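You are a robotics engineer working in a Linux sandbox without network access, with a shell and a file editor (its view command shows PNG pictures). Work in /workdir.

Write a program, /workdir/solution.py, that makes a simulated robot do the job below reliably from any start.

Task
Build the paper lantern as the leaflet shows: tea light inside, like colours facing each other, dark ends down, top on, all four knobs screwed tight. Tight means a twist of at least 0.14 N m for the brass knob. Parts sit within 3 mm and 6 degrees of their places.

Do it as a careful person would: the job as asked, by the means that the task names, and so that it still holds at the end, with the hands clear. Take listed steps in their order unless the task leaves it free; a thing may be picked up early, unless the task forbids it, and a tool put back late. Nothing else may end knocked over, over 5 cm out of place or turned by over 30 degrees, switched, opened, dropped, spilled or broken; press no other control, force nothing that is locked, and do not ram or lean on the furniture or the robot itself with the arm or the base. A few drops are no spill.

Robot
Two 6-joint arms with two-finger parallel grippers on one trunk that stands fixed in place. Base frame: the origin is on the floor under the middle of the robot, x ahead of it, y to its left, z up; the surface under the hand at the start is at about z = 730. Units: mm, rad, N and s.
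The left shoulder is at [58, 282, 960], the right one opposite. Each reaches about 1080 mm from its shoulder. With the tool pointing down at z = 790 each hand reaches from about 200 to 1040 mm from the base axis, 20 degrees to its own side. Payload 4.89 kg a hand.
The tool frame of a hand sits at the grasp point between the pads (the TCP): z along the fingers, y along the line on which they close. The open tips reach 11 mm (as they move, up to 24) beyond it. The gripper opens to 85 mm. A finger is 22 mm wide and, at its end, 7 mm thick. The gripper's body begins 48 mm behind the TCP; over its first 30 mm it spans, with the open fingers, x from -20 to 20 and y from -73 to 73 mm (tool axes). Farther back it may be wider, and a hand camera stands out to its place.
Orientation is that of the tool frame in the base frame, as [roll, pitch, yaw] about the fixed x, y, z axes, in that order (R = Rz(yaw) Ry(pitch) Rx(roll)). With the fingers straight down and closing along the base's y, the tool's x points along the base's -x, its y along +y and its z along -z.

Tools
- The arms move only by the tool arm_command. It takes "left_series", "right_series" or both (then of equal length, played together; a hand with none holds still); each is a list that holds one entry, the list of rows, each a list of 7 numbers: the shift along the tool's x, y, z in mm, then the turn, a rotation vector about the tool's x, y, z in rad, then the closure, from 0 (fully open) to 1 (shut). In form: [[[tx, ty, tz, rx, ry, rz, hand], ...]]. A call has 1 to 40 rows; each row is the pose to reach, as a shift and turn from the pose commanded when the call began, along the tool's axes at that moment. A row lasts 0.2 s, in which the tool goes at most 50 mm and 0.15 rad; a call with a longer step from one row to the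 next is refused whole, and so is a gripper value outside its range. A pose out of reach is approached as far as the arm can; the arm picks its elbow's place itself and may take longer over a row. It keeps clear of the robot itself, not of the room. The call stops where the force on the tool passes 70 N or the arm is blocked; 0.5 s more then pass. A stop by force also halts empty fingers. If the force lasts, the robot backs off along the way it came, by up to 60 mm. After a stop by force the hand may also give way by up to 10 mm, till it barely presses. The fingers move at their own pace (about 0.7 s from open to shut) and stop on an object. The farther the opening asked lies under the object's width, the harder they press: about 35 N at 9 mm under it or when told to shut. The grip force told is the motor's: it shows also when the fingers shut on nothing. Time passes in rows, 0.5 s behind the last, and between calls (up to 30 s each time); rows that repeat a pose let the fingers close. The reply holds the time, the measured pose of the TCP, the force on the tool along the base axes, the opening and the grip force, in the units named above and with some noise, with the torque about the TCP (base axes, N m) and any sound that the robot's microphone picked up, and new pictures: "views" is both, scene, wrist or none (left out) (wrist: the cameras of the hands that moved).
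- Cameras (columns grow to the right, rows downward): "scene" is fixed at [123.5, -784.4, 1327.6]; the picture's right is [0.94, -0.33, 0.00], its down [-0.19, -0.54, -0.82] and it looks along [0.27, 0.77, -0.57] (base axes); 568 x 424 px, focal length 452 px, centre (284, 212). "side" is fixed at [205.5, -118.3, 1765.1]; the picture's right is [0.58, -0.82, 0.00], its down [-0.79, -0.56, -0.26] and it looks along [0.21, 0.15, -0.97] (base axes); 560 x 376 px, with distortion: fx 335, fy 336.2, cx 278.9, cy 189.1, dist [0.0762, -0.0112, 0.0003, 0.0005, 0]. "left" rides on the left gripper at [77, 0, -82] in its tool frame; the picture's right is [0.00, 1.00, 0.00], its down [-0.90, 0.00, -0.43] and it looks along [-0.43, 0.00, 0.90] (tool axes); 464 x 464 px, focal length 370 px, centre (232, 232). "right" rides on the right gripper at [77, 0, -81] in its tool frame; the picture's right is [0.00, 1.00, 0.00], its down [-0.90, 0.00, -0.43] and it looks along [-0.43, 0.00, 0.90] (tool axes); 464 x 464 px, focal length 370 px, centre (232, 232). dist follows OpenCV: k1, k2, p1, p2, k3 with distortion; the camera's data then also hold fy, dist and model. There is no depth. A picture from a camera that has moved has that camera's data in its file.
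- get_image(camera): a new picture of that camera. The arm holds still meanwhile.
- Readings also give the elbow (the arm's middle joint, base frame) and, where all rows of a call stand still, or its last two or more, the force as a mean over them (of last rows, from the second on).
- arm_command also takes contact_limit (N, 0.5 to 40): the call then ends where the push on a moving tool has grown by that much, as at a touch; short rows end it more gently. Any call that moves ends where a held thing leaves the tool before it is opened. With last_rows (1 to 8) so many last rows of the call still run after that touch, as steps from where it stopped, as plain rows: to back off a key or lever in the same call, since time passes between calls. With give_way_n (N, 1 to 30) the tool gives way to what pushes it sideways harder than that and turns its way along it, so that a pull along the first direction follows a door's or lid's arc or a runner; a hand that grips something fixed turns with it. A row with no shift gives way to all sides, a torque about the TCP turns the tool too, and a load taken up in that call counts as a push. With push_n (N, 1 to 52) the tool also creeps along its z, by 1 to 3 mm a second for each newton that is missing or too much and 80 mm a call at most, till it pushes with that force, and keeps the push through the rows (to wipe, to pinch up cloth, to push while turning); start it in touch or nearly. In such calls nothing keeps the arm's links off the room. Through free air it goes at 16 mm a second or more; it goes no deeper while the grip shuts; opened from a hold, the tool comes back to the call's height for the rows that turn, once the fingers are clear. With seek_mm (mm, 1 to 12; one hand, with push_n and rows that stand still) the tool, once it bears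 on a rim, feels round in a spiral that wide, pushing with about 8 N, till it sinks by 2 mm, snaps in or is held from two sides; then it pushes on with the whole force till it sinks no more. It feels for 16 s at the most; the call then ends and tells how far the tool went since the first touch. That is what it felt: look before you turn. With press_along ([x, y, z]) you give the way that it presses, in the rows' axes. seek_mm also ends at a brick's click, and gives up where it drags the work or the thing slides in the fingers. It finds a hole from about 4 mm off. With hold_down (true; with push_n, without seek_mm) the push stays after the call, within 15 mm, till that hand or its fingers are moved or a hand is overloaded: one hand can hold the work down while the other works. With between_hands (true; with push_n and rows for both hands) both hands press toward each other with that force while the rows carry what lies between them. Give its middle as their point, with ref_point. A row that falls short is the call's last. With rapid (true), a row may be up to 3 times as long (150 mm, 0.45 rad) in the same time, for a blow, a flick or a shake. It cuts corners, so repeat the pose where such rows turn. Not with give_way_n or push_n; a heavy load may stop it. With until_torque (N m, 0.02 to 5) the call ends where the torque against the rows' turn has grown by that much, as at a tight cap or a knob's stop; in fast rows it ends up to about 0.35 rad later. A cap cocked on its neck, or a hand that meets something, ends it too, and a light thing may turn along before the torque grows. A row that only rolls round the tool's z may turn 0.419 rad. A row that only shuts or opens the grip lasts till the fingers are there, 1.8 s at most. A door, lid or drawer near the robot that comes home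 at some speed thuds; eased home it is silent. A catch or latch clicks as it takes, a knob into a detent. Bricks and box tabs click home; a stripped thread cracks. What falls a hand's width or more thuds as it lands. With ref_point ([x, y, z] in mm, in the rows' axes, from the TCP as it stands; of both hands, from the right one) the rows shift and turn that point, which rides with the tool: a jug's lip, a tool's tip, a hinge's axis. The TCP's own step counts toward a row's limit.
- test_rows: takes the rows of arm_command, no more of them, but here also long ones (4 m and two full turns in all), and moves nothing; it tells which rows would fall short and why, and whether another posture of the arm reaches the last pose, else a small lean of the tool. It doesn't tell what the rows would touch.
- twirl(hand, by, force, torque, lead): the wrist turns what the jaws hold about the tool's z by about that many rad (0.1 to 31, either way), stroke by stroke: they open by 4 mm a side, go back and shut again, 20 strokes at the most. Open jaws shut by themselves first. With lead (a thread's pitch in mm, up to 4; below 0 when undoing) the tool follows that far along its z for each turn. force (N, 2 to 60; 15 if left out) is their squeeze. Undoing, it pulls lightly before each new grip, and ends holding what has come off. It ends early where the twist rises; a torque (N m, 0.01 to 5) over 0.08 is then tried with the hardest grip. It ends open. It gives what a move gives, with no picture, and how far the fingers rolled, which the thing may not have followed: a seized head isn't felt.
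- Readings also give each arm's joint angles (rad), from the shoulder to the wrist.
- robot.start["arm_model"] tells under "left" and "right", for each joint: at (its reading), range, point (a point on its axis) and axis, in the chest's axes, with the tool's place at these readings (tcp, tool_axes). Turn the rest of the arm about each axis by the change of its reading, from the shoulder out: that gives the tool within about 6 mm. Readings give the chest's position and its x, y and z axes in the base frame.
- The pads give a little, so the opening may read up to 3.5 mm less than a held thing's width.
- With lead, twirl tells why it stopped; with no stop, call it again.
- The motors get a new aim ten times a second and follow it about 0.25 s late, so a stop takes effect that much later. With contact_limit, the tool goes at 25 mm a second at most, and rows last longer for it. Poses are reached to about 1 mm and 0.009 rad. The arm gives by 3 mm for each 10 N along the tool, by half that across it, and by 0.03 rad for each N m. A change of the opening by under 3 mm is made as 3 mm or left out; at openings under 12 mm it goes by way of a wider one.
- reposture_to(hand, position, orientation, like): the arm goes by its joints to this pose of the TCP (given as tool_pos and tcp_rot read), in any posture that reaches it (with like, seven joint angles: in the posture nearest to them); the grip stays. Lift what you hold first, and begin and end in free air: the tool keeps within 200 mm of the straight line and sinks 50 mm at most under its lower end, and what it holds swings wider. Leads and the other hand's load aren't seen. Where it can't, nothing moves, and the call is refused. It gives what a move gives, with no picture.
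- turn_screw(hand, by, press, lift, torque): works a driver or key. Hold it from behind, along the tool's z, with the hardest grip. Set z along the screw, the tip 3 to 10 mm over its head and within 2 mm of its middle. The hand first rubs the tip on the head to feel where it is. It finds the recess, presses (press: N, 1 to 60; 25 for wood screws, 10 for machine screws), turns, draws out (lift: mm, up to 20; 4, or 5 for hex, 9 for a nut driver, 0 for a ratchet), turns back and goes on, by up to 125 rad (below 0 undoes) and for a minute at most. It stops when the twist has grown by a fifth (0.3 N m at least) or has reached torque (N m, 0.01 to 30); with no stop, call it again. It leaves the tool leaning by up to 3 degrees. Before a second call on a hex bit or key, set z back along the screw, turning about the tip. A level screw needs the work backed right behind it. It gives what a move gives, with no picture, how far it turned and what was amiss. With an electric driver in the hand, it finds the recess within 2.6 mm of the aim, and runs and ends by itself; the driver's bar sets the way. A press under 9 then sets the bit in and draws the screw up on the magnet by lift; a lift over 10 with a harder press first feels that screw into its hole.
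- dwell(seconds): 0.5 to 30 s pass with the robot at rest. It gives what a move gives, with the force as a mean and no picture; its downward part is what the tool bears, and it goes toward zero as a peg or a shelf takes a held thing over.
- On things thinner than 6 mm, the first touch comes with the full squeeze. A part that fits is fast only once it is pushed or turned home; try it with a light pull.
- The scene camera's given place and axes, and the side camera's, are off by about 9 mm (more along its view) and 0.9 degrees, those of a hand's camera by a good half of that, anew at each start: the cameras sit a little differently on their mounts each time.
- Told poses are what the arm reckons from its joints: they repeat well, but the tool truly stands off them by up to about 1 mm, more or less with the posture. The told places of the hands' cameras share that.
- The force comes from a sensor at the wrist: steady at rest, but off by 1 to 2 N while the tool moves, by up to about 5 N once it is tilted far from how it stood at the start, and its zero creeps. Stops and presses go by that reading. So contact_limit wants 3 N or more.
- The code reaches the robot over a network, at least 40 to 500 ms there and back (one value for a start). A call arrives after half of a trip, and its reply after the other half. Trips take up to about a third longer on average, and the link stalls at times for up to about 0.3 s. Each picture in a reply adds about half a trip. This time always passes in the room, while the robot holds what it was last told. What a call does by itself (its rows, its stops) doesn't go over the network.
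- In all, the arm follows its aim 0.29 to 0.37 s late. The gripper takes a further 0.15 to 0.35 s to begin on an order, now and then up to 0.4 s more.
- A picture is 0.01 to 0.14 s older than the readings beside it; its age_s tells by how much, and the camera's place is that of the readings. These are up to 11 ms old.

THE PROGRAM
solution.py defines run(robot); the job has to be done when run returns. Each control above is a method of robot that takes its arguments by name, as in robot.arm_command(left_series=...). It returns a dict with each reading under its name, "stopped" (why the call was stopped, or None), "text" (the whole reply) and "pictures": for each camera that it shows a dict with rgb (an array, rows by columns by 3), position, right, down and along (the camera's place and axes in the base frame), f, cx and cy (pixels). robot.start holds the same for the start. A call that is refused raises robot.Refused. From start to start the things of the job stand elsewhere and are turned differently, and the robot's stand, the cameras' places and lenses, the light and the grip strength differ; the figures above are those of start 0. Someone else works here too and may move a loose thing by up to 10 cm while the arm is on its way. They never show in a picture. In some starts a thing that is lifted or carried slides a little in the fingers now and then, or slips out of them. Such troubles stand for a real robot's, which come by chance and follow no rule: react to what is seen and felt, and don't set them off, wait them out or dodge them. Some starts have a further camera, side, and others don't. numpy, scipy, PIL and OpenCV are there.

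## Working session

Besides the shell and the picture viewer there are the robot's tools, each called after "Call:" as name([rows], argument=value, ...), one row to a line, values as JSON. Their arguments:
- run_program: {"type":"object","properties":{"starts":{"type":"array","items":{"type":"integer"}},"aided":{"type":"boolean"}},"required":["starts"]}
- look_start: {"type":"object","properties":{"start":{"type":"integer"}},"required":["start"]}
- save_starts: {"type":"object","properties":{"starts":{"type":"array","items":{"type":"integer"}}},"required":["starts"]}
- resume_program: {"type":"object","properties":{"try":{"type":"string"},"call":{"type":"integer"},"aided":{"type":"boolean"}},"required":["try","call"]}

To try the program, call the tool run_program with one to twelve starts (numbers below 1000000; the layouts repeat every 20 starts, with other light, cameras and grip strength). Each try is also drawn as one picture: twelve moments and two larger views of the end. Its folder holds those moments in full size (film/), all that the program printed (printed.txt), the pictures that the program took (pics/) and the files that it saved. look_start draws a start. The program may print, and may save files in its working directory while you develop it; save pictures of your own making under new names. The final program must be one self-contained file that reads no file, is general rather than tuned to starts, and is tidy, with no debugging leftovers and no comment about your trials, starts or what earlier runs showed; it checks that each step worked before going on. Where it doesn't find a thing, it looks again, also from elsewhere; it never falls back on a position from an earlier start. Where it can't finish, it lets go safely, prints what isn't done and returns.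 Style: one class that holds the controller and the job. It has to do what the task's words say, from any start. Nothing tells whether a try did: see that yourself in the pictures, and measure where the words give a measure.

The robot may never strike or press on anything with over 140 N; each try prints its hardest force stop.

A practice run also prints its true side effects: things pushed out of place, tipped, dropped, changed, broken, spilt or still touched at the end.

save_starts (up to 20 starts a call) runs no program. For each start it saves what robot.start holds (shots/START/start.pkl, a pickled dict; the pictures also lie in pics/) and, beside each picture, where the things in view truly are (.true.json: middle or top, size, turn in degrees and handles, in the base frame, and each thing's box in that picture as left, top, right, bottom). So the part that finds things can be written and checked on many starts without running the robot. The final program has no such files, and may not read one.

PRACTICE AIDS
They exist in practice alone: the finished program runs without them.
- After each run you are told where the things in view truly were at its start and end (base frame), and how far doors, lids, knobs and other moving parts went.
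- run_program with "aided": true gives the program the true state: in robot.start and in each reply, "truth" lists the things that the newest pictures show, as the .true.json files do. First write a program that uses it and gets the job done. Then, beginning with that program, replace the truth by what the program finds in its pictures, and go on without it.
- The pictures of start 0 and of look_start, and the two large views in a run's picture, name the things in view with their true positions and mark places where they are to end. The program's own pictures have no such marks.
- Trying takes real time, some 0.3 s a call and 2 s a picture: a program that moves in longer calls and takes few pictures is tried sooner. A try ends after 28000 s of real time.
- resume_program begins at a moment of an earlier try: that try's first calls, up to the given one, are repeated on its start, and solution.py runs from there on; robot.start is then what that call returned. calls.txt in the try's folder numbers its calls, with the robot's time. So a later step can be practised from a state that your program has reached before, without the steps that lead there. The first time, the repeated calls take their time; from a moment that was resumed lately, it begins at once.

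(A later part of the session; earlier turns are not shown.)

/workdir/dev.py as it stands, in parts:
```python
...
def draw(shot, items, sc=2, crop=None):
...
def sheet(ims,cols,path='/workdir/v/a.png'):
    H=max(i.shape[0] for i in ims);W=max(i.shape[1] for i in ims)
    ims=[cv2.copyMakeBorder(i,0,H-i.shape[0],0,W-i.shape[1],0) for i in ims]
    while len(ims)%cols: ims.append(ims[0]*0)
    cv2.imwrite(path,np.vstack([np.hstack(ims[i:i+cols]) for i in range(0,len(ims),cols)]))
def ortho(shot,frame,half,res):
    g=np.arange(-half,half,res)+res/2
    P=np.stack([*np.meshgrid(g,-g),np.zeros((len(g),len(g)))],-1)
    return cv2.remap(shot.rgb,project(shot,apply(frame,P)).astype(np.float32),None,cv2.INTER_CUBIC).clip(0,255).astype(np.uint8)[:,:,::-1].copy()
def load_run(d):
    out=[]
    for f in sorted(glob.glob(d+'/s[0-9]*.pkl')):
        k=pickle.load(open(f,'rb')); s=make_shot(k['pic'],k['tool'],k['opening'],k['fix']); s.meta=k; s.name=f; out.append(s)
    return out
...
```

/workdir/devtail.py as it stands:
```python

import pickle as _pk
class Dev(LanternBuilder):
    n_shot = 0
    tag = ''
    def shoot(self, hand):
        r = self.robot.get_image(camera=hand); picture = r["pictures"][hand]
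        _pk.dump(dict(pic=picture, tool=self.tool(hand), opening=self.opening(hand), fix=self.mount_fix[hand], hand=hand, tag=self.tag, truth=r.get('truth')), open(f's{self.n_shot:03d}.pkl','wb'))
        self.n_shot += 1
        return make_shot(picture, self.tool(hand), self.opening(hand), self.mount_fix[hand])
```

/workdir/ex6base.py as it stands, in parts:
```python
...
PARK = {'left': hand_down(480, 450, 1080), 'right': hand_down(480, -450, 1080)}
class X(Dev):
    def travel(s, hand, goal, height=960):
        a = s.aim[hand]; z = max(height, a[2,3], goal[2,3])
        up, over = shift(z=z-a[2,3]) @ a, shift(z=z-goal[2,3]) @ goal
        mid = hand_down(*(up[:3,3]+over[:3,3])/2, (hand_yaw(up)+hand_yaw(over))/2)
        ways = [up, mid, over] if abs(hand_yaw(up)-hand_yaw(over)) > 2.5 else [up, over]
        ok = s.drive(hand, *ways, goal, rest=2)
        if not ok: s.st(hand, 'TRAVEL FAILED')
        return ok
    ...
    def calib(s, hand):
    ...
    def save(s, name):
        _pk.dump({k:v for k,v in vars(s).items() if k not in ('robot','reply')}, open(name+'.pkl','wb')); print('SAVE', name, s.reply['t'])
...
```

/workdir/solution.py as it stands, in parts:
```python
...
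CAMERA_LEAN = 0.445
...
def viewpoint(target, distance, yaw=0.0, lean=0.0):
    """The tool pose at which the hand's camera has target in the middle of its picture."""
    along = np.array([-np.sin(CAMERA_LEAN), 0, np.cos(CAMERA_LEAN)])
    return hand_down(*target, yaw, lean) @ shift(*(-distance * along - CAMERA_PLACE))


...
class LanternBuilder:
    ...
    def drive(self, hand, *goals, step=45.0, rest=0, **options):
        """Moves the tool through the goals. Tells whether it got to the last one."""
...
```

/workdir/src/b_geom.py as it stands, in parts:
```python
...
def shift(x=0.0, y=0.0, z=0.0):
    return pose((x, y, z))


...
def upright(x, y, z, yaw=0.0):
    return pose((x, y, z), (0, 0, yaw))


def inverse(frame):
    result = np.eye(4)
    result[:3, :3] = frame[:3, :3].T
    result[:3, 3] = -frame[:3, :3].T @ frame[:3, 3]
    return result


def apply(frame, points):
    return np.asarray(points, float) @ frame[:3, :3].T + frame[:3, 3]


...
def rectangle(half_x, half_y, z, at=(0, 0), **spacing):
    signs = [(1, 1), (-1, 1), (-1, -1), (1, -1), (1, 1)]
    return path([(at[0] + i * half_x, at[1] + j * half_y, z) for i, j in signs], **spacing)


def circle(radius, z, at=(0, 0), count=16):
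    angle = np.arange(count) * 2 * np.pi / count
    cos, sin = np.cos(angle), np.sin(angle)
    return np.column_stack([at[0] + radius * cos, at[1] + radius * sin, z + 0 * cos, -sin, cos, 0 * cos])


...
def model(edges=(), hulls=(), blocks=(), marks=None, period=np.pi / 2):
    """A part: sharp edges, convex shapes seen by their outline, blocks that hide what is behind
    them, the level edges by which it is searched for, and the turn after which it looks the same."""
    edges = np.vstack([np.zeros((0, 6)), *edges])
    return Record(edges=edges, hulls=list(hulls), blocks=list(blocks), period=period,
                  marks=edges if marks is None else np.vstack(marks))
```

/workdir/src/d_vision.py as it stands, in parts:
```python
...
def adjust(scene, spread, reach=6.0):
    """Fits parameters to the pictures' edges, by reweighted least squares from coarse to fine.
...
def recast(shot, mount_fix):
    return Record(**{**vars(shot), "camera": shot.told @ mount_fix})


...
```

```bash
cd /workdir && cat > ex9.py <<'E'
def run(robot):
    c = X(robot); c.bases={}
    c.drive('right', PARK['right']); c.tag='calib'; c.calib('left'); c.tag='survey'
    for p in ((480,230),(650,50)):
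        c.travel('left', viewpoint((*p,730), 470, 0, CAMERA_LEAN)); c.shoot('left')
    c.travel('left', PARK['left']); c.tag='calib'; c.calib('right'); c.tag='survey'
    for p in ((480,0),(450,-230),(400,-380),(680,-330),(700,0)):
        c.travel('right', viewpoint((*p,730), 470, 0, CAMERA_LEAN)); c.shoot('right')
    c.save('cal')
    seen={}
    for f in sorted(__import__('glob').glob('s0*.pkl')):
        for t in _pk.load(open(f,'rb'))['truth']: seen[t['name'],tuple(t['centre'])]=t
    _pk.dump(list(seen.values()), open('truth.pkl','wb'))
    c.tag='knob'
    for t in seen.values():
        if 'knob' in t['name']:
            for yaw,lean in ((0,0.2),(1.5,0.2)):
                c.travel('right', viewpoint(t['centre'], 270, yaw, lean), 940); c.shoot('right')
    import sys; sys.stdout.flush()
E
sed -i 's/        print(hand, .base., s.base.*$/        print(hand, min(sup))/' ex6base.py; cat src/[a-f]_*.py devtail.py ex6base.py ex9.py > solution.py
```

```text
(no output)
```

Call:
run_program(starts=[0,2,3,4,5,6,7,8], aided=true)

```text
start 0: the program ran to its end; ended at 123 s after 60 calls; force stops 0; side effects: none; picture: runs/012_start0/film.png
truly, at the start (base frame, mm): lantern base middle [368.0, -22.0, 802.0], turned -113.0 degrees; battery tea light middle [396.0, -275.0, 756.0], turned -93.0 degrees; grooved post middle [465.0, -203.0, 793.0], turned -93.0 degrees; grooved post middle [462.0, -253.0, 793.0], turned -93.0 degrees; grooved post middle [460.0, -303.0, 793.0], turned -93.0 degrees; grooved post middle [457.0, -353.0, 793.0], turned -93.0 degrees; orange paper panel middle [316.0, 176.0, 790.0], turned -87.0 degrees; pink paper panel middle [361.0, 178.0, 790.0], turned -87.0 degrees; orange paper panel middle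 [406.0, 180.0, 790.0], turned -87.0 degrees; pink paper panel middle [451.0, 182.0, 790.0], turned -87.0 degrees; lantern top middle [546.0, 3.0, 753.0], turned -92.0 degrees; brass knob middle [338.0, -197.0, 749.0], turned -93.0 degrees; brass knob middle [545.0, -250.0, 741.0], turned 116.0 degrees; brass knob middle [239.0, -392.0, 741.0], turned -152.0 degrees; brass knob middle [225.0, -326.0, 741.0], turned 133.0 degrees; post holder middle [399.0, -275.0, 749.0], turned -93.0 degrees
truly, at the end (base frame, mm): lantern base middle [368.0, -22.0, 802.0], turned -113.0 degrees; battery tea light middle [396.0, -275.0, 756.0], turned -93.0 degrees; grooved post middle [465.0, -203.0, 793.0], turned -93.0 degrees; grooved post middle [462.0, -253.0, 793.0], turned -93.0 degrees; grooved post middle [460.0, -303.0, 793.0], turned -93.0 degrees; grooved post middle [457.0, -353.0, 793.0], turned -93.0 degrees; orange paper panel middle [316.0, 176.0, 790.0], turned -87.0 degrees; pink paper panel middle [361.0, 178.0, 790.0], turned -87.0 degrees; orange paper panel middle [406.0, 180.0, 790.0], turned -87.0 degrees; pink paper panel middle [451.0, 182.0, 790.0], turned -87.0 degrees; lantern top middle [546.0, 3.0, 753.0], turned -92.0 degrees; brass knob middle [338.0, -197.0, 749.0], turned -93.0 degrees; brass knob middle [545.0, -250.0, 741.0], turned 116.0 degrees; brass knob middle [239.0, -392.0, 741.0], turned -152.0 degrees; brass knob middle [225.0, -326.0, 741.0], turned 133.0 degrees; post holder middle [399.0, -275.0, 749.0], turned -93.0 degrees
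left 0.89058405
right 0.9315815
    TRAVEL FAILED t 86.8 [ 724.3 -135.3 1091.1] F [-0.1, -0.1, 0.3] [-0.01, -0.07, 0.03] w 85.2  
SAVE cal 86.8
    TRAVEL FAILED t 118.2 [ 218.5 -325.9  911.4] F [-0.1, 0.3, 0.7] [-0.05, -0.04, 0.02] w 85.2

start 2: the program ran to its end; ended at 115 s after 60 calls; force stops 0; side effects: none; picture: runs/012_start2/film.png
truly, at the start (base frame, mm): lantern base middle [428.0, -4.0, 802.0], turned -105.0 degrees; battery tea light middle [437.0, -230.0, 756.0], turned -90.0 degrees; grooved post middle [502.0, -155.0, 793.0], turned -90.0 degrees; grooved post middle [502.0, -205.0, 793.0], turned -90.0 degrees; grooved post middle [502.0, -255.0, 793.0], turned -90.0 degrees; grooved post middle [502.0, -305.0, 793.0], turned -90.0 degrees; orange paper panel middle [376.0, 270.0, 790.0], turned -98.0 degrees; pink paper panel middle [420.0, 264.0, 790.0], turned -98.0 degrees; orange paper panel middle [465.0, 257.0, 790.0], turned -98.0 degrees; pink paper panel middle [509.0, 251.0, 790.0], turned -98.0 degrees; lantern top middle [617.0, 79.0, 753.0], turned -96.0 degrees; brass knob middle [375.0, -155.0, 749.0], turned -90.0 degrees; brass knob middle [304.0, -273.0, 741.0], turned 97.0 degrees; brass knob middle [576.0, -240.0, 741.0], turned 60.0 degrees; brass knob middle [357.0, -383.0, 741.0], turned -13.0 degrees; orange t-shirt middle [651.0, 603.0, 766.0], its own corners (two of the hem, then the upper outer ends) [[655.0, 524.0, 735.0], [647.0, 596.0, 735.0], [749.0, 652.0, 735.0], [574.0, 548.0, 735.0]], the middle of its top edge [674.0, 687.0, 739.0], 21% lying open
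truly, at the end (base frame, mm): lantern base middle [428.0, -4.0, 802.0], turned -105.0 degrees; battery tea light middle [437.0, -230.0, 756.0], turned -90.0 degrees; grooved post middle [502.0, -155.0, 793.0], turned -90.0 degrees; grooved post middle [502.0, -205.0, 793.0], turned -90.0 degrees; grooved post middle [502.0, -255.0, 793.0], turned -90.0 degrees; grooved post middle [502.0, -305.0, 793.0], turned -90.0 degrees; orange paper panel middle [376.0, 270.0, 790.0], turned -98.0 degrees; pink paper panel middle [420.0, 264.0, 790.0], turned -98.0 degrees; orange paper panel middle [465.0, 257.0, 790.0], turned -98.0 degrees; pink paper panel middle [509.0, 251.0, 790.0], turned -98.0 degrees; lantern top middle [617.0, 79.0, 753.0], turned -96.0 degrees; brass knob middle [375.0, -155.0, 749.0], turned -90.0 degrees; brass knob middle [304.0, -273.0, 741.0], turned 97.0 degrees; brass knob middle [576.0, -240.0, 741.0], turned 60.0 degrees; brass knob middle [357.0, -383.0, 741.0], turned -13.0 degrees; post holder middle [440.0, -230.0, 749.0], turned -90.0 degrees
left 0.89767575
right 0.9602057
    TRAVEL FAILED t 80.8 [ 723.9 -134.  1091.8] F [-0.4, 0.6, -0.5] [-0.06, 0.03, 0.01] w 85.3  
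SAVE cal 80.8

start 3: the program ran to its end; ended at 118 s after 60 calls; force stops 0; side effects: none; picture: runs/012_start3/film.png
truly, at the start (base frame, mm): lantern base middle [469.0, -65.0, 802.0], turned -101.0 degrees; battery tea light middle [487.0, -330.0, 756.0], turned -90.0 degrees; grooved post middle [552.0, -255.0, 793.0], turned -90.0 degrees; grooved post middle [552.0, -305.0, 793.0], turned -90.0 degrees; grooved post middle [552.0, -355.0, 793.0], turned -90.0 degrees; grooved post middle [552.0, -405.0, 793.0], turned -90.0 degrees; orange paper panel middle [420.0, 165.0, 790.0], turned -106.0 degrees; pink paper panel middle [464.0, 152.0, 790.0], turned -106.0 degrees; orange paper panel middle [507.0, 140.0, 790.0], turned -106.0 degrees; pink paper panel middle [550.0, 127.0, 790.0], turned -106.0 degrees; lantern top middle [665.0, -29.0, 753.0], turned -88.0 degrees; brass knob middle [425.0, -255.0, 749.0], turned -90.0 degrees; brass knob middle [638.0, -359.0, 741.0], turned 1.0 degrees; brass knob middle [352.0, -455.0, 741.0], turned -54.0 degrees; brass knob middle [419.0, -513.0, 741.0], turned 166.0 degrees; panel holder middle [485.0, 146.0, 748.0], turned -106.0 degrees
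truly, at the end (base frame, mm): lantern base middle [469.0, -65.0, 802.0], turned -101.0 degrees; battery tea light middle [487.0, -330.0, 756.0], turned -90.0 degrees; grooved post middle [552.0, -255.0, 793.0], turned -90.0 degrees; grooved post middle [552.0, -305.0, 793.0], turned -90.0 degrees; grooved post middle [552.0, -355.0, 793.0], turned -90.0 degrees; grooved post middle [552.0, -405.0, 793.0], turned -90.0 degrees; orange paper panel middle [420.0, 165.0, 790.0], turned -106.0 degrees; pink paper panel middle [464.0, 152.0, 790.0], turned -106.0 degrees; orange paper panel middle [507.0, 140.0, 790.0], turned -106.0 degrees; pink paper panel middle [550.0, 127.0, 790.0], turned -106.0 degrees; lantern top middle [665.0, -29.0, 753.0], turned -88.0 degrees; brass knob middle [425.0, -255.0, 749.0], turned -90.0 degrees; brass knob middle [638.0, -359.0, 741.0], turned 1.0 degrees; brass knob middle [352.0, -455.0, 741.0], turned -54.0 degrees; brass knob middle [419.0, -513.0, 741.0], turned 166.0 degrees; post holder middle [490.0, -330.0, 749.0], turned -90.0 degrees
left 0.9500472
right 0.9217854
    TRAVEL FAILED t 82.2 [ 723.9 -134.4 1092. ] F [0.1, -0.6, -0.4] [0.08, 0.02, -0.03] w 85.1  
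SAVE cal 82.2

start 4: the program ran to its end; ended at 109 s after 60 calls; force stops 0; side effects: none; picture: runs/012_start4/film.png
truly, at the start (base frame, mm): lantern base middle [463.0, 75.0, 802.0], turned -75.0 degrees; battery tea light middle [487.0, -175.0, 756.0], turned -96.0 degrees; grooved post middle [559.0, -108.0, 793.0], turned -96.0 degrees; grooved post middle [554.0, -158.0, 793.0], turned -96.0 degrees; grooved post middle [549.0, -207.0, 793.0], turned -96.0 degrees; grooved post middle [543.0, -257.0, 793.0], turned -96.0 degrees; orange paper panel middle [427.0, 310.0, 790.0], turned -87.0 degrees; pink paper panel middle [472.0, 312.0, 790.0], turned -87.0 degrees; orange paper panel middle [517.0, 314.0, 790.0], turned -87.0 degrees; pink paper panel middle [562.0, 315.0, 790.0], turned -87.0 degrees; lantern top middle [646.0, 103.0, 753.0], turned -83.0 degrees; brass knob middle [433.0, -94.0, 749.0], turned -96.0 degrees; brass knob middle [642.0, -298.0, 741.0], turned 81.0 degrees; brass knob middle [649.0, -176.0, 741.0], turned 7.0 degrees; brass knob middle [636.0, -208.0, 740.0], turned 104.0 degrees; panel holder middle [494.0, 313.0, 748.0], turned -87.0 degrees
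truly, at the end (base frame, mm): lantern base middle [463.0, 75.0, 802.0], turned -75.0 degrees; battery tea light middle [487.0, -175.0, 756.0], turned -96.0 degrees; grooved post middle [559.0, -108.0, 793.0], turned -96.0 degrees; grooved post middle [554.0, -158.0, 793.0], turned -96.0 degrees; grooved post middle [549.0, -207.0, 793.0], turned -96.0 degrees; grooved post middle [543.0, -257.0, 793.0], turned -96.0 degrees; orange paper panel middle [427.0, 310.0, 790.0], turned -87.0 degrees; pink paper panel middle [472.0, 312.0, 790.0], turned -87.0 degrees; orange paper panel middle [517.0, 314.0, 790.0], turned -87.0 degrees; pink paper panel middle [562.0, 315.0, 790.0], turned -87.0 degrees; lantern top middle [646.0, 103.0, 753.0], turned -83.0 degrees; brass knob middle [433.0, -94.0, 749.0], turned -96.0 degrees; brass knob middle [642.0, -298.0, 741.0], turned 81.0 degrees; brass knob middle [649.0, -176.0, 741.0], turned 7.0 degrees; brass knob middle [636.0, -208.0, 740.0], turned 104.0 degrees; post holder middle [490.0, -176.0, 749.0], turned -96.0 degrees
left 0.94256437
right 0.94717723
    TRAVEL FAILED t 77.2 [ 724.4 -134.2 1092. ] F [-0.5, -0.3, -0.2] [0.03, -0.05, -0.05] w 85.2  
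SAVE cal 77.2

start 5: the program ran to its end; ended at 115 s after 60 calls; force stops 0; side effects: none; picture: runs/012_start5/film.png
truly, at the start (base frame, mm): lantern base middle [519.0, -44.0, 802.0], turned -66.0 degrees; battery tea light middle [537.0, -280.0, 756.0], turned -90.0 degrees; grooved post middle [602.0, -205.0, 793.0], turned -90.0 degrees; grooved post middle [602.0, -255.0, 793.0], turned -90.0 degrees; grooved post middle [602.0, -305.0, 793.0], turned -90.0 degrees; grooved post middle [602.0, -355.0, 793.0], turned -90.0 degrees; orange paper panel middle [465.0, 178.0, 790.0], turned -89.0 degrees; pink paper panel middle [510.0, 179.0, 790.0], turned -89.0 degrees; orange paper panel middle [555.0, 180.0, 790.0], turned -89.0 degrees; pink paper panel middle [600.0, 181.0, 790.0], turned -89.0 degrees; lantern top middle [700.0, 1.0, 753.0], turned -90.0 degrees; brass knob middle [475.0, -205.0, 749.0], turned -90.0 degrees; brass knob middle [677.0, -316.0, 741.0], turned 102.0 degrees; brass knob middle [435.0, -430.0, 741.0], turned 84.0 degrees; brass knob middle [387.0, -383.0, 740.0], turned -79.0 degrees; panel holder middle [533.0, 180.0, 748.0], turned -89.0 degrees
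truly, at the end (base frame, mm): lantern base middle [519.0, -44.0, 802.0], turned -66.0 degrees; battery tea light middle [537.0, -280.0, 756.0], turned -90.0 degrees; grooved post middle [602.0, -205.0, 793.0], turned -90.0 degrees; grooved post middle [602.0, -255.0, 793.0], turned -90.0 degrees; grooved post middle [602.0, -305.0, 793.0], turned -90.0 degrees; grooved post middle [602.0, -355.0, 793.0], turned -90.0 degrees; orange paper panel middle [465.0, 178.0, 790.0], turned -89.0 degrees; pink paper panel middle [510.0, 179.0, 790.0], turned -89.0 degrees; orange paper panel middle [555.0, 180.0, 790.0], turned -89.0 degrees; pink paper panel middle [600.0, 181.0, 790.0], turned -89.0 degrees; lantern top middle [700.0, 1.0, 753.0], turned -90.0 degrees; brass knob middle [475.0, -205.0, 749.0], turned -90.0 degrees; brass knob middle [677.0, -316.0, 741.0], turned 102.0 degrees; brass knob middle [435.0, -430.0, 741.0], turned 84.0 degrees; brass knob middle [387.0, -383.0, 740.0], turned -79.0 degrees; post holder middle [540.0, -280.0, 749.0], turned -90.0 degrees
left 0.94014955
right 0.9236592
    TRAVEL FAILED t 81.2 [ 725.1 -139.4 1091.7] F [0.8, 0.0, -0.2] [0.06, 0.05, -0.01] w 85.3  
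SAVE cal 81.2

start 6: the program ran to its end; ended at 111 s after 60 calls; force stops 0; side effects: none; picture: runs/012_start6/film.png
truly, at the start (base frame, mm): lantern base middle [383.0, -64.0, 802.0], turned -96.0 degrees; battery tea light middle [387.0, -330.0, 756.0], turned -90.0 degrees; grooved post middle [452.0, -255.0, 793.0], turned -90.0 degrees; grooved post middle [452.0, -305.0, 793.0], turned -90.0 degrees; grooved post middle [452.0, -355.0, 793.0], turned -90.0 degrees; grooved post middle [452.0, -405.0, 793.0], turned -90.0 degrees; orange paper panel middle [335.0, 167.0, 790.0], turned -114.0 degrees; pink paper panel middle [376.0, 149.0, 790.0], turned -114.0 degrees; orange paper panel middle [417.0, 131.0, 790.0], turned -114.0 degrees; pink paper panel middle [459.0, 112.0, 790.0], turned -114.0 degrees; lantern top middle [562.0, -44.0, 753.0], turned -91.0 degrees; brass knob middle [325.0, -255.0, 749.0], turned -90.0 degrees; brass knob middle [594.0, -307.0, 741.0], turned 156.0 degrees; brass knob middle [424.0, -487.0, 741.0], turned -42.0 degrees; brass knob middle [250.0, -387.0, 741.0], turned -27.0 degrees; post holder middle [390.0, -330.0, 749.0], turned -90.0 degrees
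truly, at the end (base frame, mm): lantern base middle [383.0, -64.0, 802.0], turned -96.0 degrees; battery tea light middle [387.0, -330.0, 756.0], turned -90.0 degrees; grooved post middle [452.0, -255.0, 793.0], turned -90.0 degrees; grooved post middle [452.0, -305.0, 793.0], turned -90.0 degrees; grooved post middle [452.0, -355.0, 793.0], turned -90.0 degrees; grooved post middle [452.0, -405.0, 793.0], turned -90.0 degrees; orange paper panel middle [335.0, 167.0, 790.0], turned -114.0 degrees; pink paper panel middle [376.0, 149.0, 790.0], turned -114.0 degrees; orange paper panel middle [417.0, 131.0, 790.0], turned -114.0 degrees; pink paper panel middle [459.0, 112.0, 790.0], turned -114.0 degrees; lantern top middle [562.0, -44.0, 753.0], turned -91.0 degrees; brass knob middle [325.0, -255.0, 749.0], turned -90.0 degrees; brass knob middle [594.0, -307.0, 741.0], turned 156.0 degrees; brass knob middle [424.0, -487.0, 741.0], turned -42.0 degrees; brass knob middle [250.0, -387.0, 741.0], turned -27.0 degrees; post holder middle [390.0, -330.0, 749.0], turned -90.0 degrees
left 0.9439474
right 0.90566427
    TRAVEL FAILED t 76.8 [ 724.5 -134.9 1091.8] F [1.0, -0.7, -1.0] [0.1, 0.16, -0.01] w 85.1  
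SAVE cal 76.8

start 7: the program ran to its end; ended at 120 s after 60 calls; force stops 0; side effects: none; picture: runs/012_start7/film.png
truly, at the start (base frame, mm): lantern base middle [519.0, 1.0, 802.0], turned -60.0 degrees; battery tea light middle [537.0, -230.0, 756.0], turned -90.0 degrees; grooved post middle [602.0, -155.0, 793.0], turned -90.0 degrees; grooved post middle [602.0, -205.0, 793.0], turned -90.0 degrees; grooved post middle [602.0, -255.0, 793.0], turned -90.0 degrees; grooved post middle [602.0, -305.0, 793.0], turned -90.0 degrees; orange paper panel middle [467.0, 216.0, 790.0], turned -72.0 degrees; pink paper panel middle [510.0, 230.0, 790.0], turned -72.0 degrees; orange paper panel middle [553.0, 244.0, 790.0], turned -72.0 degrees; pink paper panel middle [596.0, 258.0, 790.0], turned -72.0 degrees; lantern top middle [700.0, 50.0, 753.0], turned -90.0 degrees; brass knob middle [475.0, -155.0, 749.0], turned -90.0 degrees; brass knob middle [445.0, -381.0, 741.0], turned -163.0 degrees; brass knob middle [389.0, -253.0, 741.0], turned 96.0 degrees; brass knob middle [770.0, -211.0, 741.0], turned 29.0 degrees; panel holder middle [531.0, 237.0, 748.0], turned -72.0 degrees
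truly, at the end (base frame, mm): lantern base middle [519.0, 1.0, 802.0], turned -60.0 degrees; battery tea light middle [537.0, -230.0, 756.0], turned -90.0 degrees; grooved post middle [602.0, -155.0, 793.0], turned -90.0 degrees; grooved post middle [602.0, -205.0, 793.0], turned -90.0 degrees; grooved post middle [602.0, -255.0, 793.0], turned -90.0 degrees; grooved post middle [602.0, -305.0, 793.0], turned -90.0 degrees; orange paper panel middle [467.0, 216.0, 790.0], turned -72.0 degrees; pink paper panel middle [510.0, 230.0, 790.0], turned -72.0 degrees; orange paper panel middle [553.0, 244.0, 790.0], turned -72.0 degrees; pink paper panel middle [596.0, 258.0, 790.0], turned -72.0 degrees; lantern top middle [700.0, 50.0, 753.0], turned -90.0 degrees; brass knob middle [475.0, -155.0, 749.0], turned -90.0 degrees; brass knob middle [445.0, -381.0, 741.0], turned -163.0 degrees; brass knob middle [389.0, -253.0, 741.0], turned 96.0 degrees; brass knob middle [770.0, -211.0, 741.0], turned 29.0 degrees; lantern leaflet middle [938.0, -10.0, 863.0], turned -98.0 degrees
left 0.9636697
right 0.95802766
    TRAVEL FAILED t 84.3 [ 723.9 -134.3 1091.9] F [-1.6, -0.9, 0.2] [0.08, -0.19, -0.06] w 85.2  
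SAVE cal 84.3

start 8: the program ran to its end; ended at 120 s after 60 calls; force stops 0; side effects: none; picture: runs/012_start8/film.png
truly, at the start (base frame, mm): lantern base middle [433.0, 32.0, 802.0], turned -99.0 degrees; battery tea light middle [437.0, -230.0, 756.0], turned -90.0 degrees; grooved post middle [502.0, -155.0, 793.0], turned -90.0 degrees; grooved post middle [502.0, -205.0, 793.0], turned -90.0 degrees; grooved post middle [502.0, -255.0, 793.0], turned -90.0 degrees; grooved post middle [502.0, -305.0, 793.0], turned -90.0 degrees; orange paper panel middle [366.0, 256.0, 790.0], turned -99.0 degrees; pink paper panel middle [410.0, 249.0, 790.0], turned -99.0 degrees; orange paper panel middle [455.0, 242.0, 790.0], turned -99.0 degrees; pink paper panel middle [499.0, 235.0, 790.0], turned -99.0 degrees; lantern top middle [600.0, 50.0, 753.0], turned -90.0 degrees; brass knob middle [375.0, -155.0, 749.0], turned -90.0 degrees; brass knob middle [582.0, -260.0, 741.0], turned -118.0 degrees; brass knob middle [298.0, -242.0, 741.0], turned -119.0 degrees; brass knob middle [280.0, -344.0, 741.0], turned 98.0 degrees; post holder middle [440.0, -230.0, 749.0], turned -90.0 degrees
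truly, at the end (base frame, mm): lantern base middle [433.0, 32.0, 802.0], turned -99.0 degrees; battery tea light middle [437.0, -230.0, 756.0], turned -90.0 degrees; grooved post middle [502.0, -155.0, 793.0], turned -90.0 degrees; grooved post middle [502.0, -205.0, 793.0], turned -90.0 degrees; grooved post middle [502.0, -255.0, 793.0], turned -90.0 degrees; grooved post middle [502.0, -305.0, 793.0], turned -90.0 degrees; orange paper panel middle [366.0, 256.0, 790.0], turned -99.0 degrees; pink paper panel middle [410.0, 249.0, 790.0], turned -99.0 degrees; orange paper panel middle [455.0, 242.0, 790.0], turned -99.0 degrees; pink paper panel middle [499.0, 235.0, 790.0], turned -99.0 degrees; lantern top middle [600.0, 50.0, 753.0], turned -90.0 degrees; brass knob middle [375.0, -155.0, 749.0], turned -90.0 degrees; brass knob middle [582.0, -260.0, 741.0], turned -118.0 degrees; brass knob middle [298.0, -242.0, 741.0], turned -119.0 degrees; brass knob middle [280.0, -344.0, 741.0], turned 98.0 degrees; post holder middle [440.0, -230.0, 749.0], turned -90.0 degrees
left 0.9660125
right 0.8979003
    TRAVEL FAILED t 84.2 [ 724.4 -139.5 1092.9] F [1.1, -1.7, 0.8] [0.24, 0.1, -0.12] w 85.0  
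SAVE cal 84.2
```

```bash
cd /workdir && cat > g8.py <<'E'
from dev import *
ims=[]
for n in (0,4,7):
    S=[s for s in load_run(f'runs/012_start{n}') if s.meta['tag']=='survey']
    ims+=[draw(S[i],[],1) for i in (0,3,4,5)]
sheet(ims,4)
E
python3 g8.py
```

```text
(no output)
```

View /workdir/v/a.png

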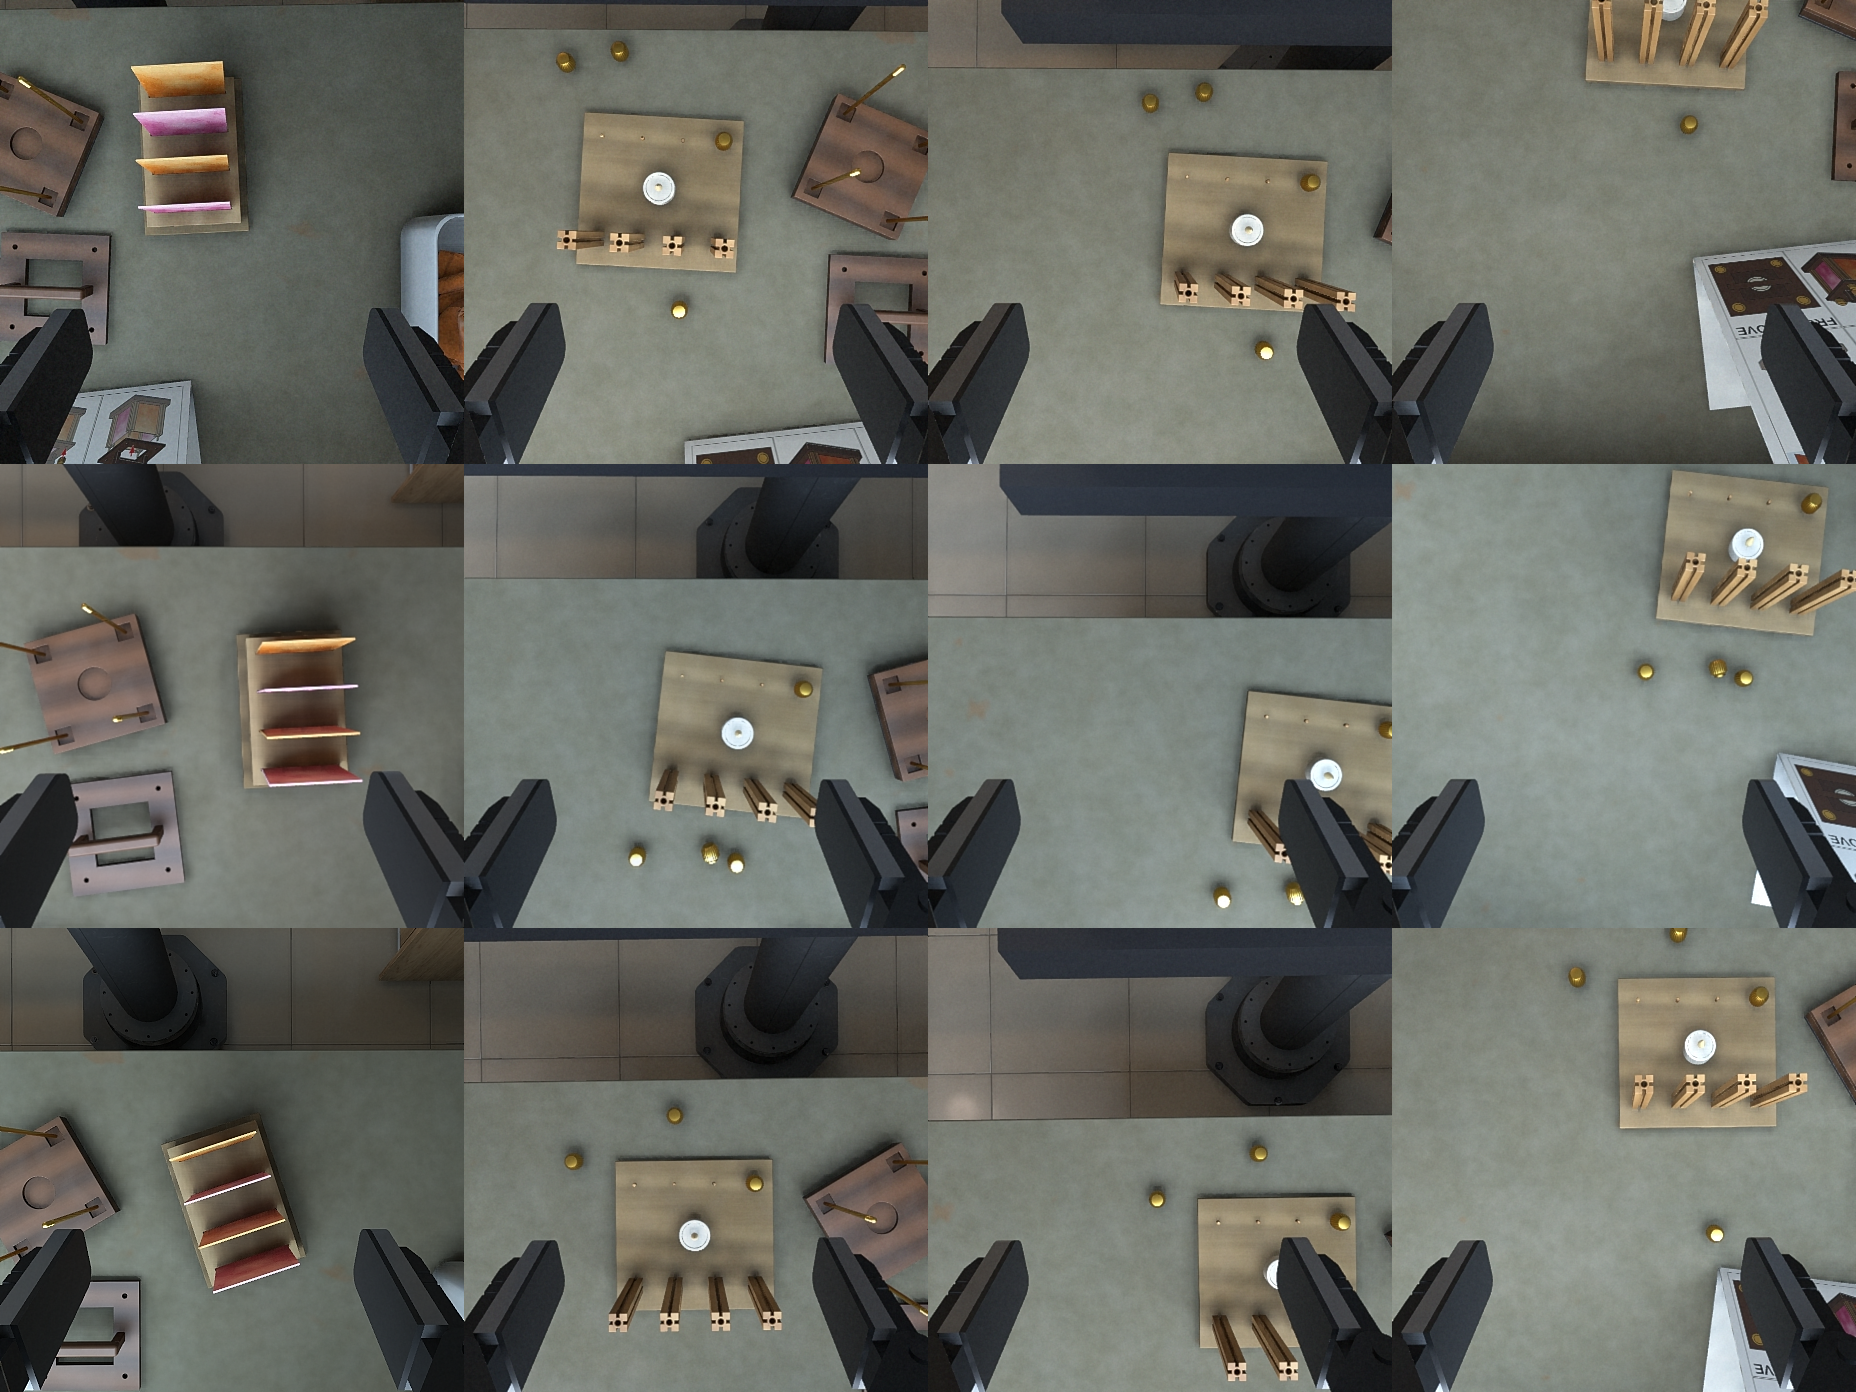

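```bash
cd /workdir && cat > g9.py <<'E'
from dev import *
import pickle
def truth(n): return pickle.load(open(f'runs/012_start{n}/truth.pkl','rb'))
T=truth(7)
for t in T:
    if 'holder' in t['name'] or 'leaflet' in t['name']: print({k:v for k,v in t.items() if k not in('box',)})
# generic rectangle measurement
def measure(shots, frame, hx, hy, z, scr=()):
    def scene(v):
        m=model([rectangle(hx+v[3],hy+v[4],z+v[5],trim=5)])
        return m
    v=np.zeros(6)
    for it in range(3):
        part=model([rectangle(hx,hy,z,trim=5)])
        def sc(v):
            out=[]
            for s in shots:
                f=frame@upright(v[0],v[1],0,v[2]); S=np.diag([1+v[3]/hx,1+v[4]/hy,1,1.]); out.append((s,part,f@shift(z=v[5])@S,scr))
            return out
        r=adjust(sc,[3,3,.03,3,3,3],5.5); v=r.values
        frame=frame@upright(v[0],v[1],0,v[2]); hx+=v[3]; hy+=v[4]; z+=v[5]
    return frame,hx,hy,z,r.support
for n in (0,4,7,8):
    S=load_run(f'runs/012_start{n}'); cal=pickle.load(open(f'runs/012_start{n}/cal.pkl','rb')); T=truth(n)
    S=[recast(s,cal['mount_fix'][s.meta['hand']]) for s in S]
    R=[s for s in S if s.meta['hand']=='right' and s.meta['tag']!='calib']; L=[s for s in S if s.meta['hand']=='left']
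    t=[t for t in T if t['name']=='post holder'][0]; f=upright(*t['centre'][:2],cal['bases']['right'][2,3],np.radians(t['yaw']))
    f,hx,hy,z,sup=measure(R,f,100,95,8); print(n,'holder',f[:3,3],hx,hy,z,sup,[apply(inverse(f),t['centre']).round(1).tolist() for t in T if t['name'] in('grooved post','battery tea light')][:5])
    t=[t for t in T if t['name']=='panel holder'][0]; f=upright(*t['centre'][:2],cal['bases']['left'][2,3],np.radians(t['yaw']))
    for a in ((65,95,8),(55,86,36)):
        g,hx,hy,z,sup=measure(L,f,*a); print(n,'rack',g[:3,3],hx,hy,z,sup,[apply(inverse(g),t['centre']).round(1).tolist() for t in T if 'paper' in t['name']][:4])
ims=[]
for n in (0,4,5,7):
    S=[s for s in load_run(f'runs/012_start{n}') if s.meta['tag']=='knob']
    ims+=[cv2.resize(draw(s,[],1)[232-40:232+40,232-40:232+40],None,fx=2.6,fy=2.6,interpolation=cv2.INTER_CUBIC) for s in S[:8]]
sheet(ims,8)
E
python3 g9.py
```

```text
{'name': 'post holder', 'centre': [540.0, -230.0, 749.0], 'size': [200.0, 190.0, 38.0], 'yaw': -90.0, 'tilt': 0, 'foot_top_z': [730.0, 768.0]}
{'name': 'panel holder', 'centre': [531.0, 237.0, 748.0], 'size': [130.0, 190.0, 36.0], 'yaw': -72.0, 'tilt': 0, 'foot_top_z': [730.0, 766.0]}
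{'name': 'lantern leaflet', 'centre': [938.0, -10.0, 863.0], 'size': [420.0, 193.0, 265.0], 'yaw': -98.0, 'tilt': 0, 'foot_top_z': [730.0, 995.0]}
0 holder [ 398.724 -275.591  729.939] 99.39834514346975 94.55281814834862 6.28454387783262 0.87978536 [[-0.5, -2.8, 26.1], [-75.9, 62.5, 63.1], [-25.8, 62.0, 63.1], [24.3, 62.6, 63.1], [74.3, 62.1, 63.1]]
0 rack [384.731 178.672 731.742] 65.51682572567792 94.79622241606279 4.671858591151914 0.70441866 [[-0.2, -68.8, 58.3], [-0.3, -23.7, 58.3], [-0.4, 21.3, 58.3], [-0.5, 66.4, 58.3]]
0 rack [384.949 178.392 731.742] 55.37183558569445 84.89984952187277 33.41091885670269 0.7756848452882324 [[-0.4, -69.0, 58.3], [-0.6, -23.9, 58.3], [-0.7, 21.1, 58.3], [-0.9, 66.1, 58.3]]
4 holder [ 490.175 -175.576  730.858] 99.44407452487673 94.87840000830884 5.8545413992567905 0.87829316 [[-0.2, -3.2, 25.1], [-74.7, 61.0, 62.1], [-24.5, 61.5, 62.1], [24.8, 61.9, 62.1], [75.1, 61.5, 62.1]]
4 rack [495.043 311.861 730.506] 64.3627204124585 94.79229485421001 4.635385686226214 0.7839208610062104 [[-1.1, -68.1, 59.5], [-1.1, -23.0, 59.5], [-1.2, 22.0, 59.5], [-0.3, 67.0, 59.5]]
4 rack [495.065 311.93  730.506] 54.911665056661136 84.75723825988712 33.871653934279706 0.8945278059485211 [[-1.0, -68.1, 59.5], [-1.1, -23.0, 59.5], [-1.1, 22.0, 59.5], [-0.2, 67.0, 59.5]]
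7 holder [ 540.688 -229.907  730.74 ] 99.60599312410515 94.55962234806488 6.179556193193228 0.94306135 [[0.1, -3.7, 25.3], [-74.9, 61.3, 62.3], [-24.9, 61.3, 62.3], [25.1, 61.3, 62.3], [75.1, 61.3, 62.3]]
7 rack [531.046 235.939 730.964] 64.86901016015872 95.00557827461573 5.911509102252251 0.7759940992003427 [[-0.8, -67.1, 59.0], [-0.8, -21.9, 59.0], [-0.9, 23.4, 59.0], [-1.0, 68.6, 59.0]]
7 rack [531.075 235.863 730.964] 55.01008977389249 85.0177662322205 34.585838991997825 0.8591073185869074 [[-0.9, -67.1, 59.0], [-0.9, -21.9, 59.0], [-1.0, 23.4, 59.0], [-1.0, 68.6, 59.0]]
8 holder [ 440.415 -229.836  730.609] 99.57237442994281 94.82784289684612 6.262295657681772 0.937229 [[0.2, -3.4, 25.4], [-74.8, 61.6, 62.4], [-24.8, 61.6, 62.4], [25.2, 61.6, 62.4], [75.2, 61.6, 62.4]]
8 rack [433.114 244.805 731.055] 64.15437130087085 94.96485183210486 5.9314614796316105 0.7593446 [[-0.4, -68.0, 58.9], [-0.5, -23.5, 58.9], [-0.7, 22.1, 58.9], [-0.8, 66.6, 58.9]]
8 rack [433.223 245.077 731.055] 54.74102374740269 84.9797508639699 34.58617760421193 0.8212100847517673 [[-0.1, -68.1, 58.9], [-0.2, -23.6, 58.9], [-0.4, 22.0, 58.9], [-0.5, 66.5, 58.9]]
```

View /workdir/v/a.png

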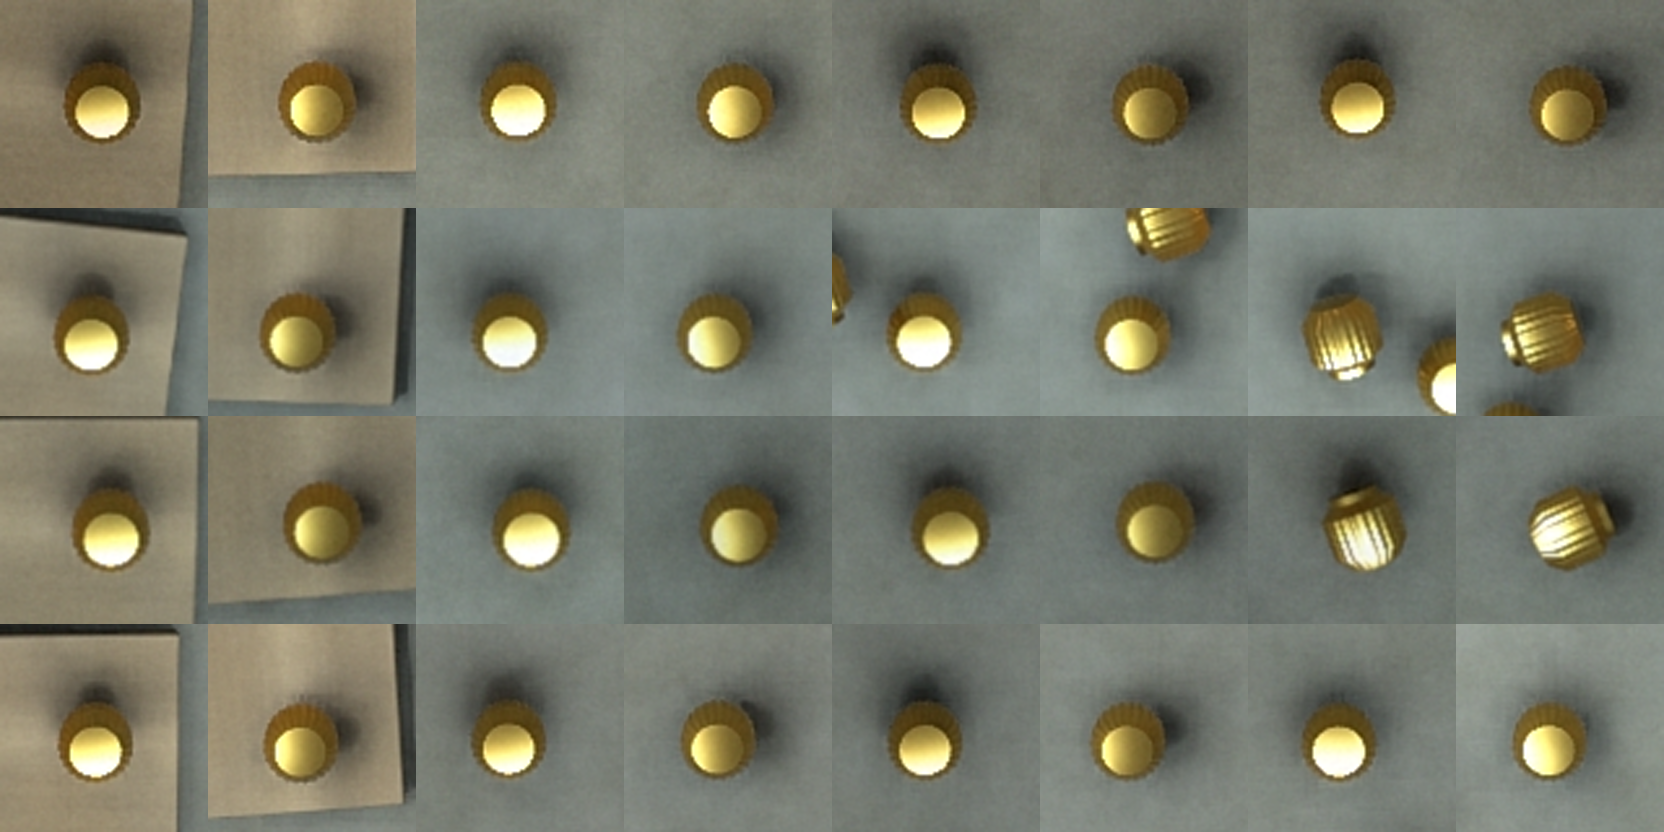

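```bash
cd /workdir && cat > g10.py <<'E'
from dev import *
import pickle
ims=[]
for n in (4,5):
    T=pickle.load(open(f'runs/012_start{n}/truth.pkl','rb')); t=[t for t in T if 'knob' in t['name'] and t['tilt']][0]; print(t)
    S=[s for s in load_run(f'runs/012_start{n}') if s.meta['tag']=='knob']
    for s in S[6:8]:
        f=upright(*t['centre'][:2],739.5,np.radians(t['yaw']))
        im=ortho(s,f,16,0.08)
        for k in range(-15,16,5):
            p=int((k+16)/0.08); cv2.line(im,(p,0),(p,12),(255,0,0),1); cv2.line(im,(0,p),(12,p),(255,0,0),1)
            for j in range(-15,16,5): cv2.circle(im,(p,int((j+16)/0.08)),1,(255,0,0),-1)
        ims.append(im)
sheet(ims,4)
E
python3 g10.py
```

```text
{'name': 'brass knob', 'centre': [636.0, -208.0, 740.0], 'size': [21.0, 21.0, 22.0], 'yaw': 104.0, 'tilt': 86, 'foot_top_z': [726.0, 754.0]}
{'name': 'brass knob', 'centre': [387.0, -383.0, 740.0], 'size': [21.0, 21.0, 22.0], 'yaw': -79.0, 'tilt': 86, 'foot_top_z': [726.0, 754.0]}
```

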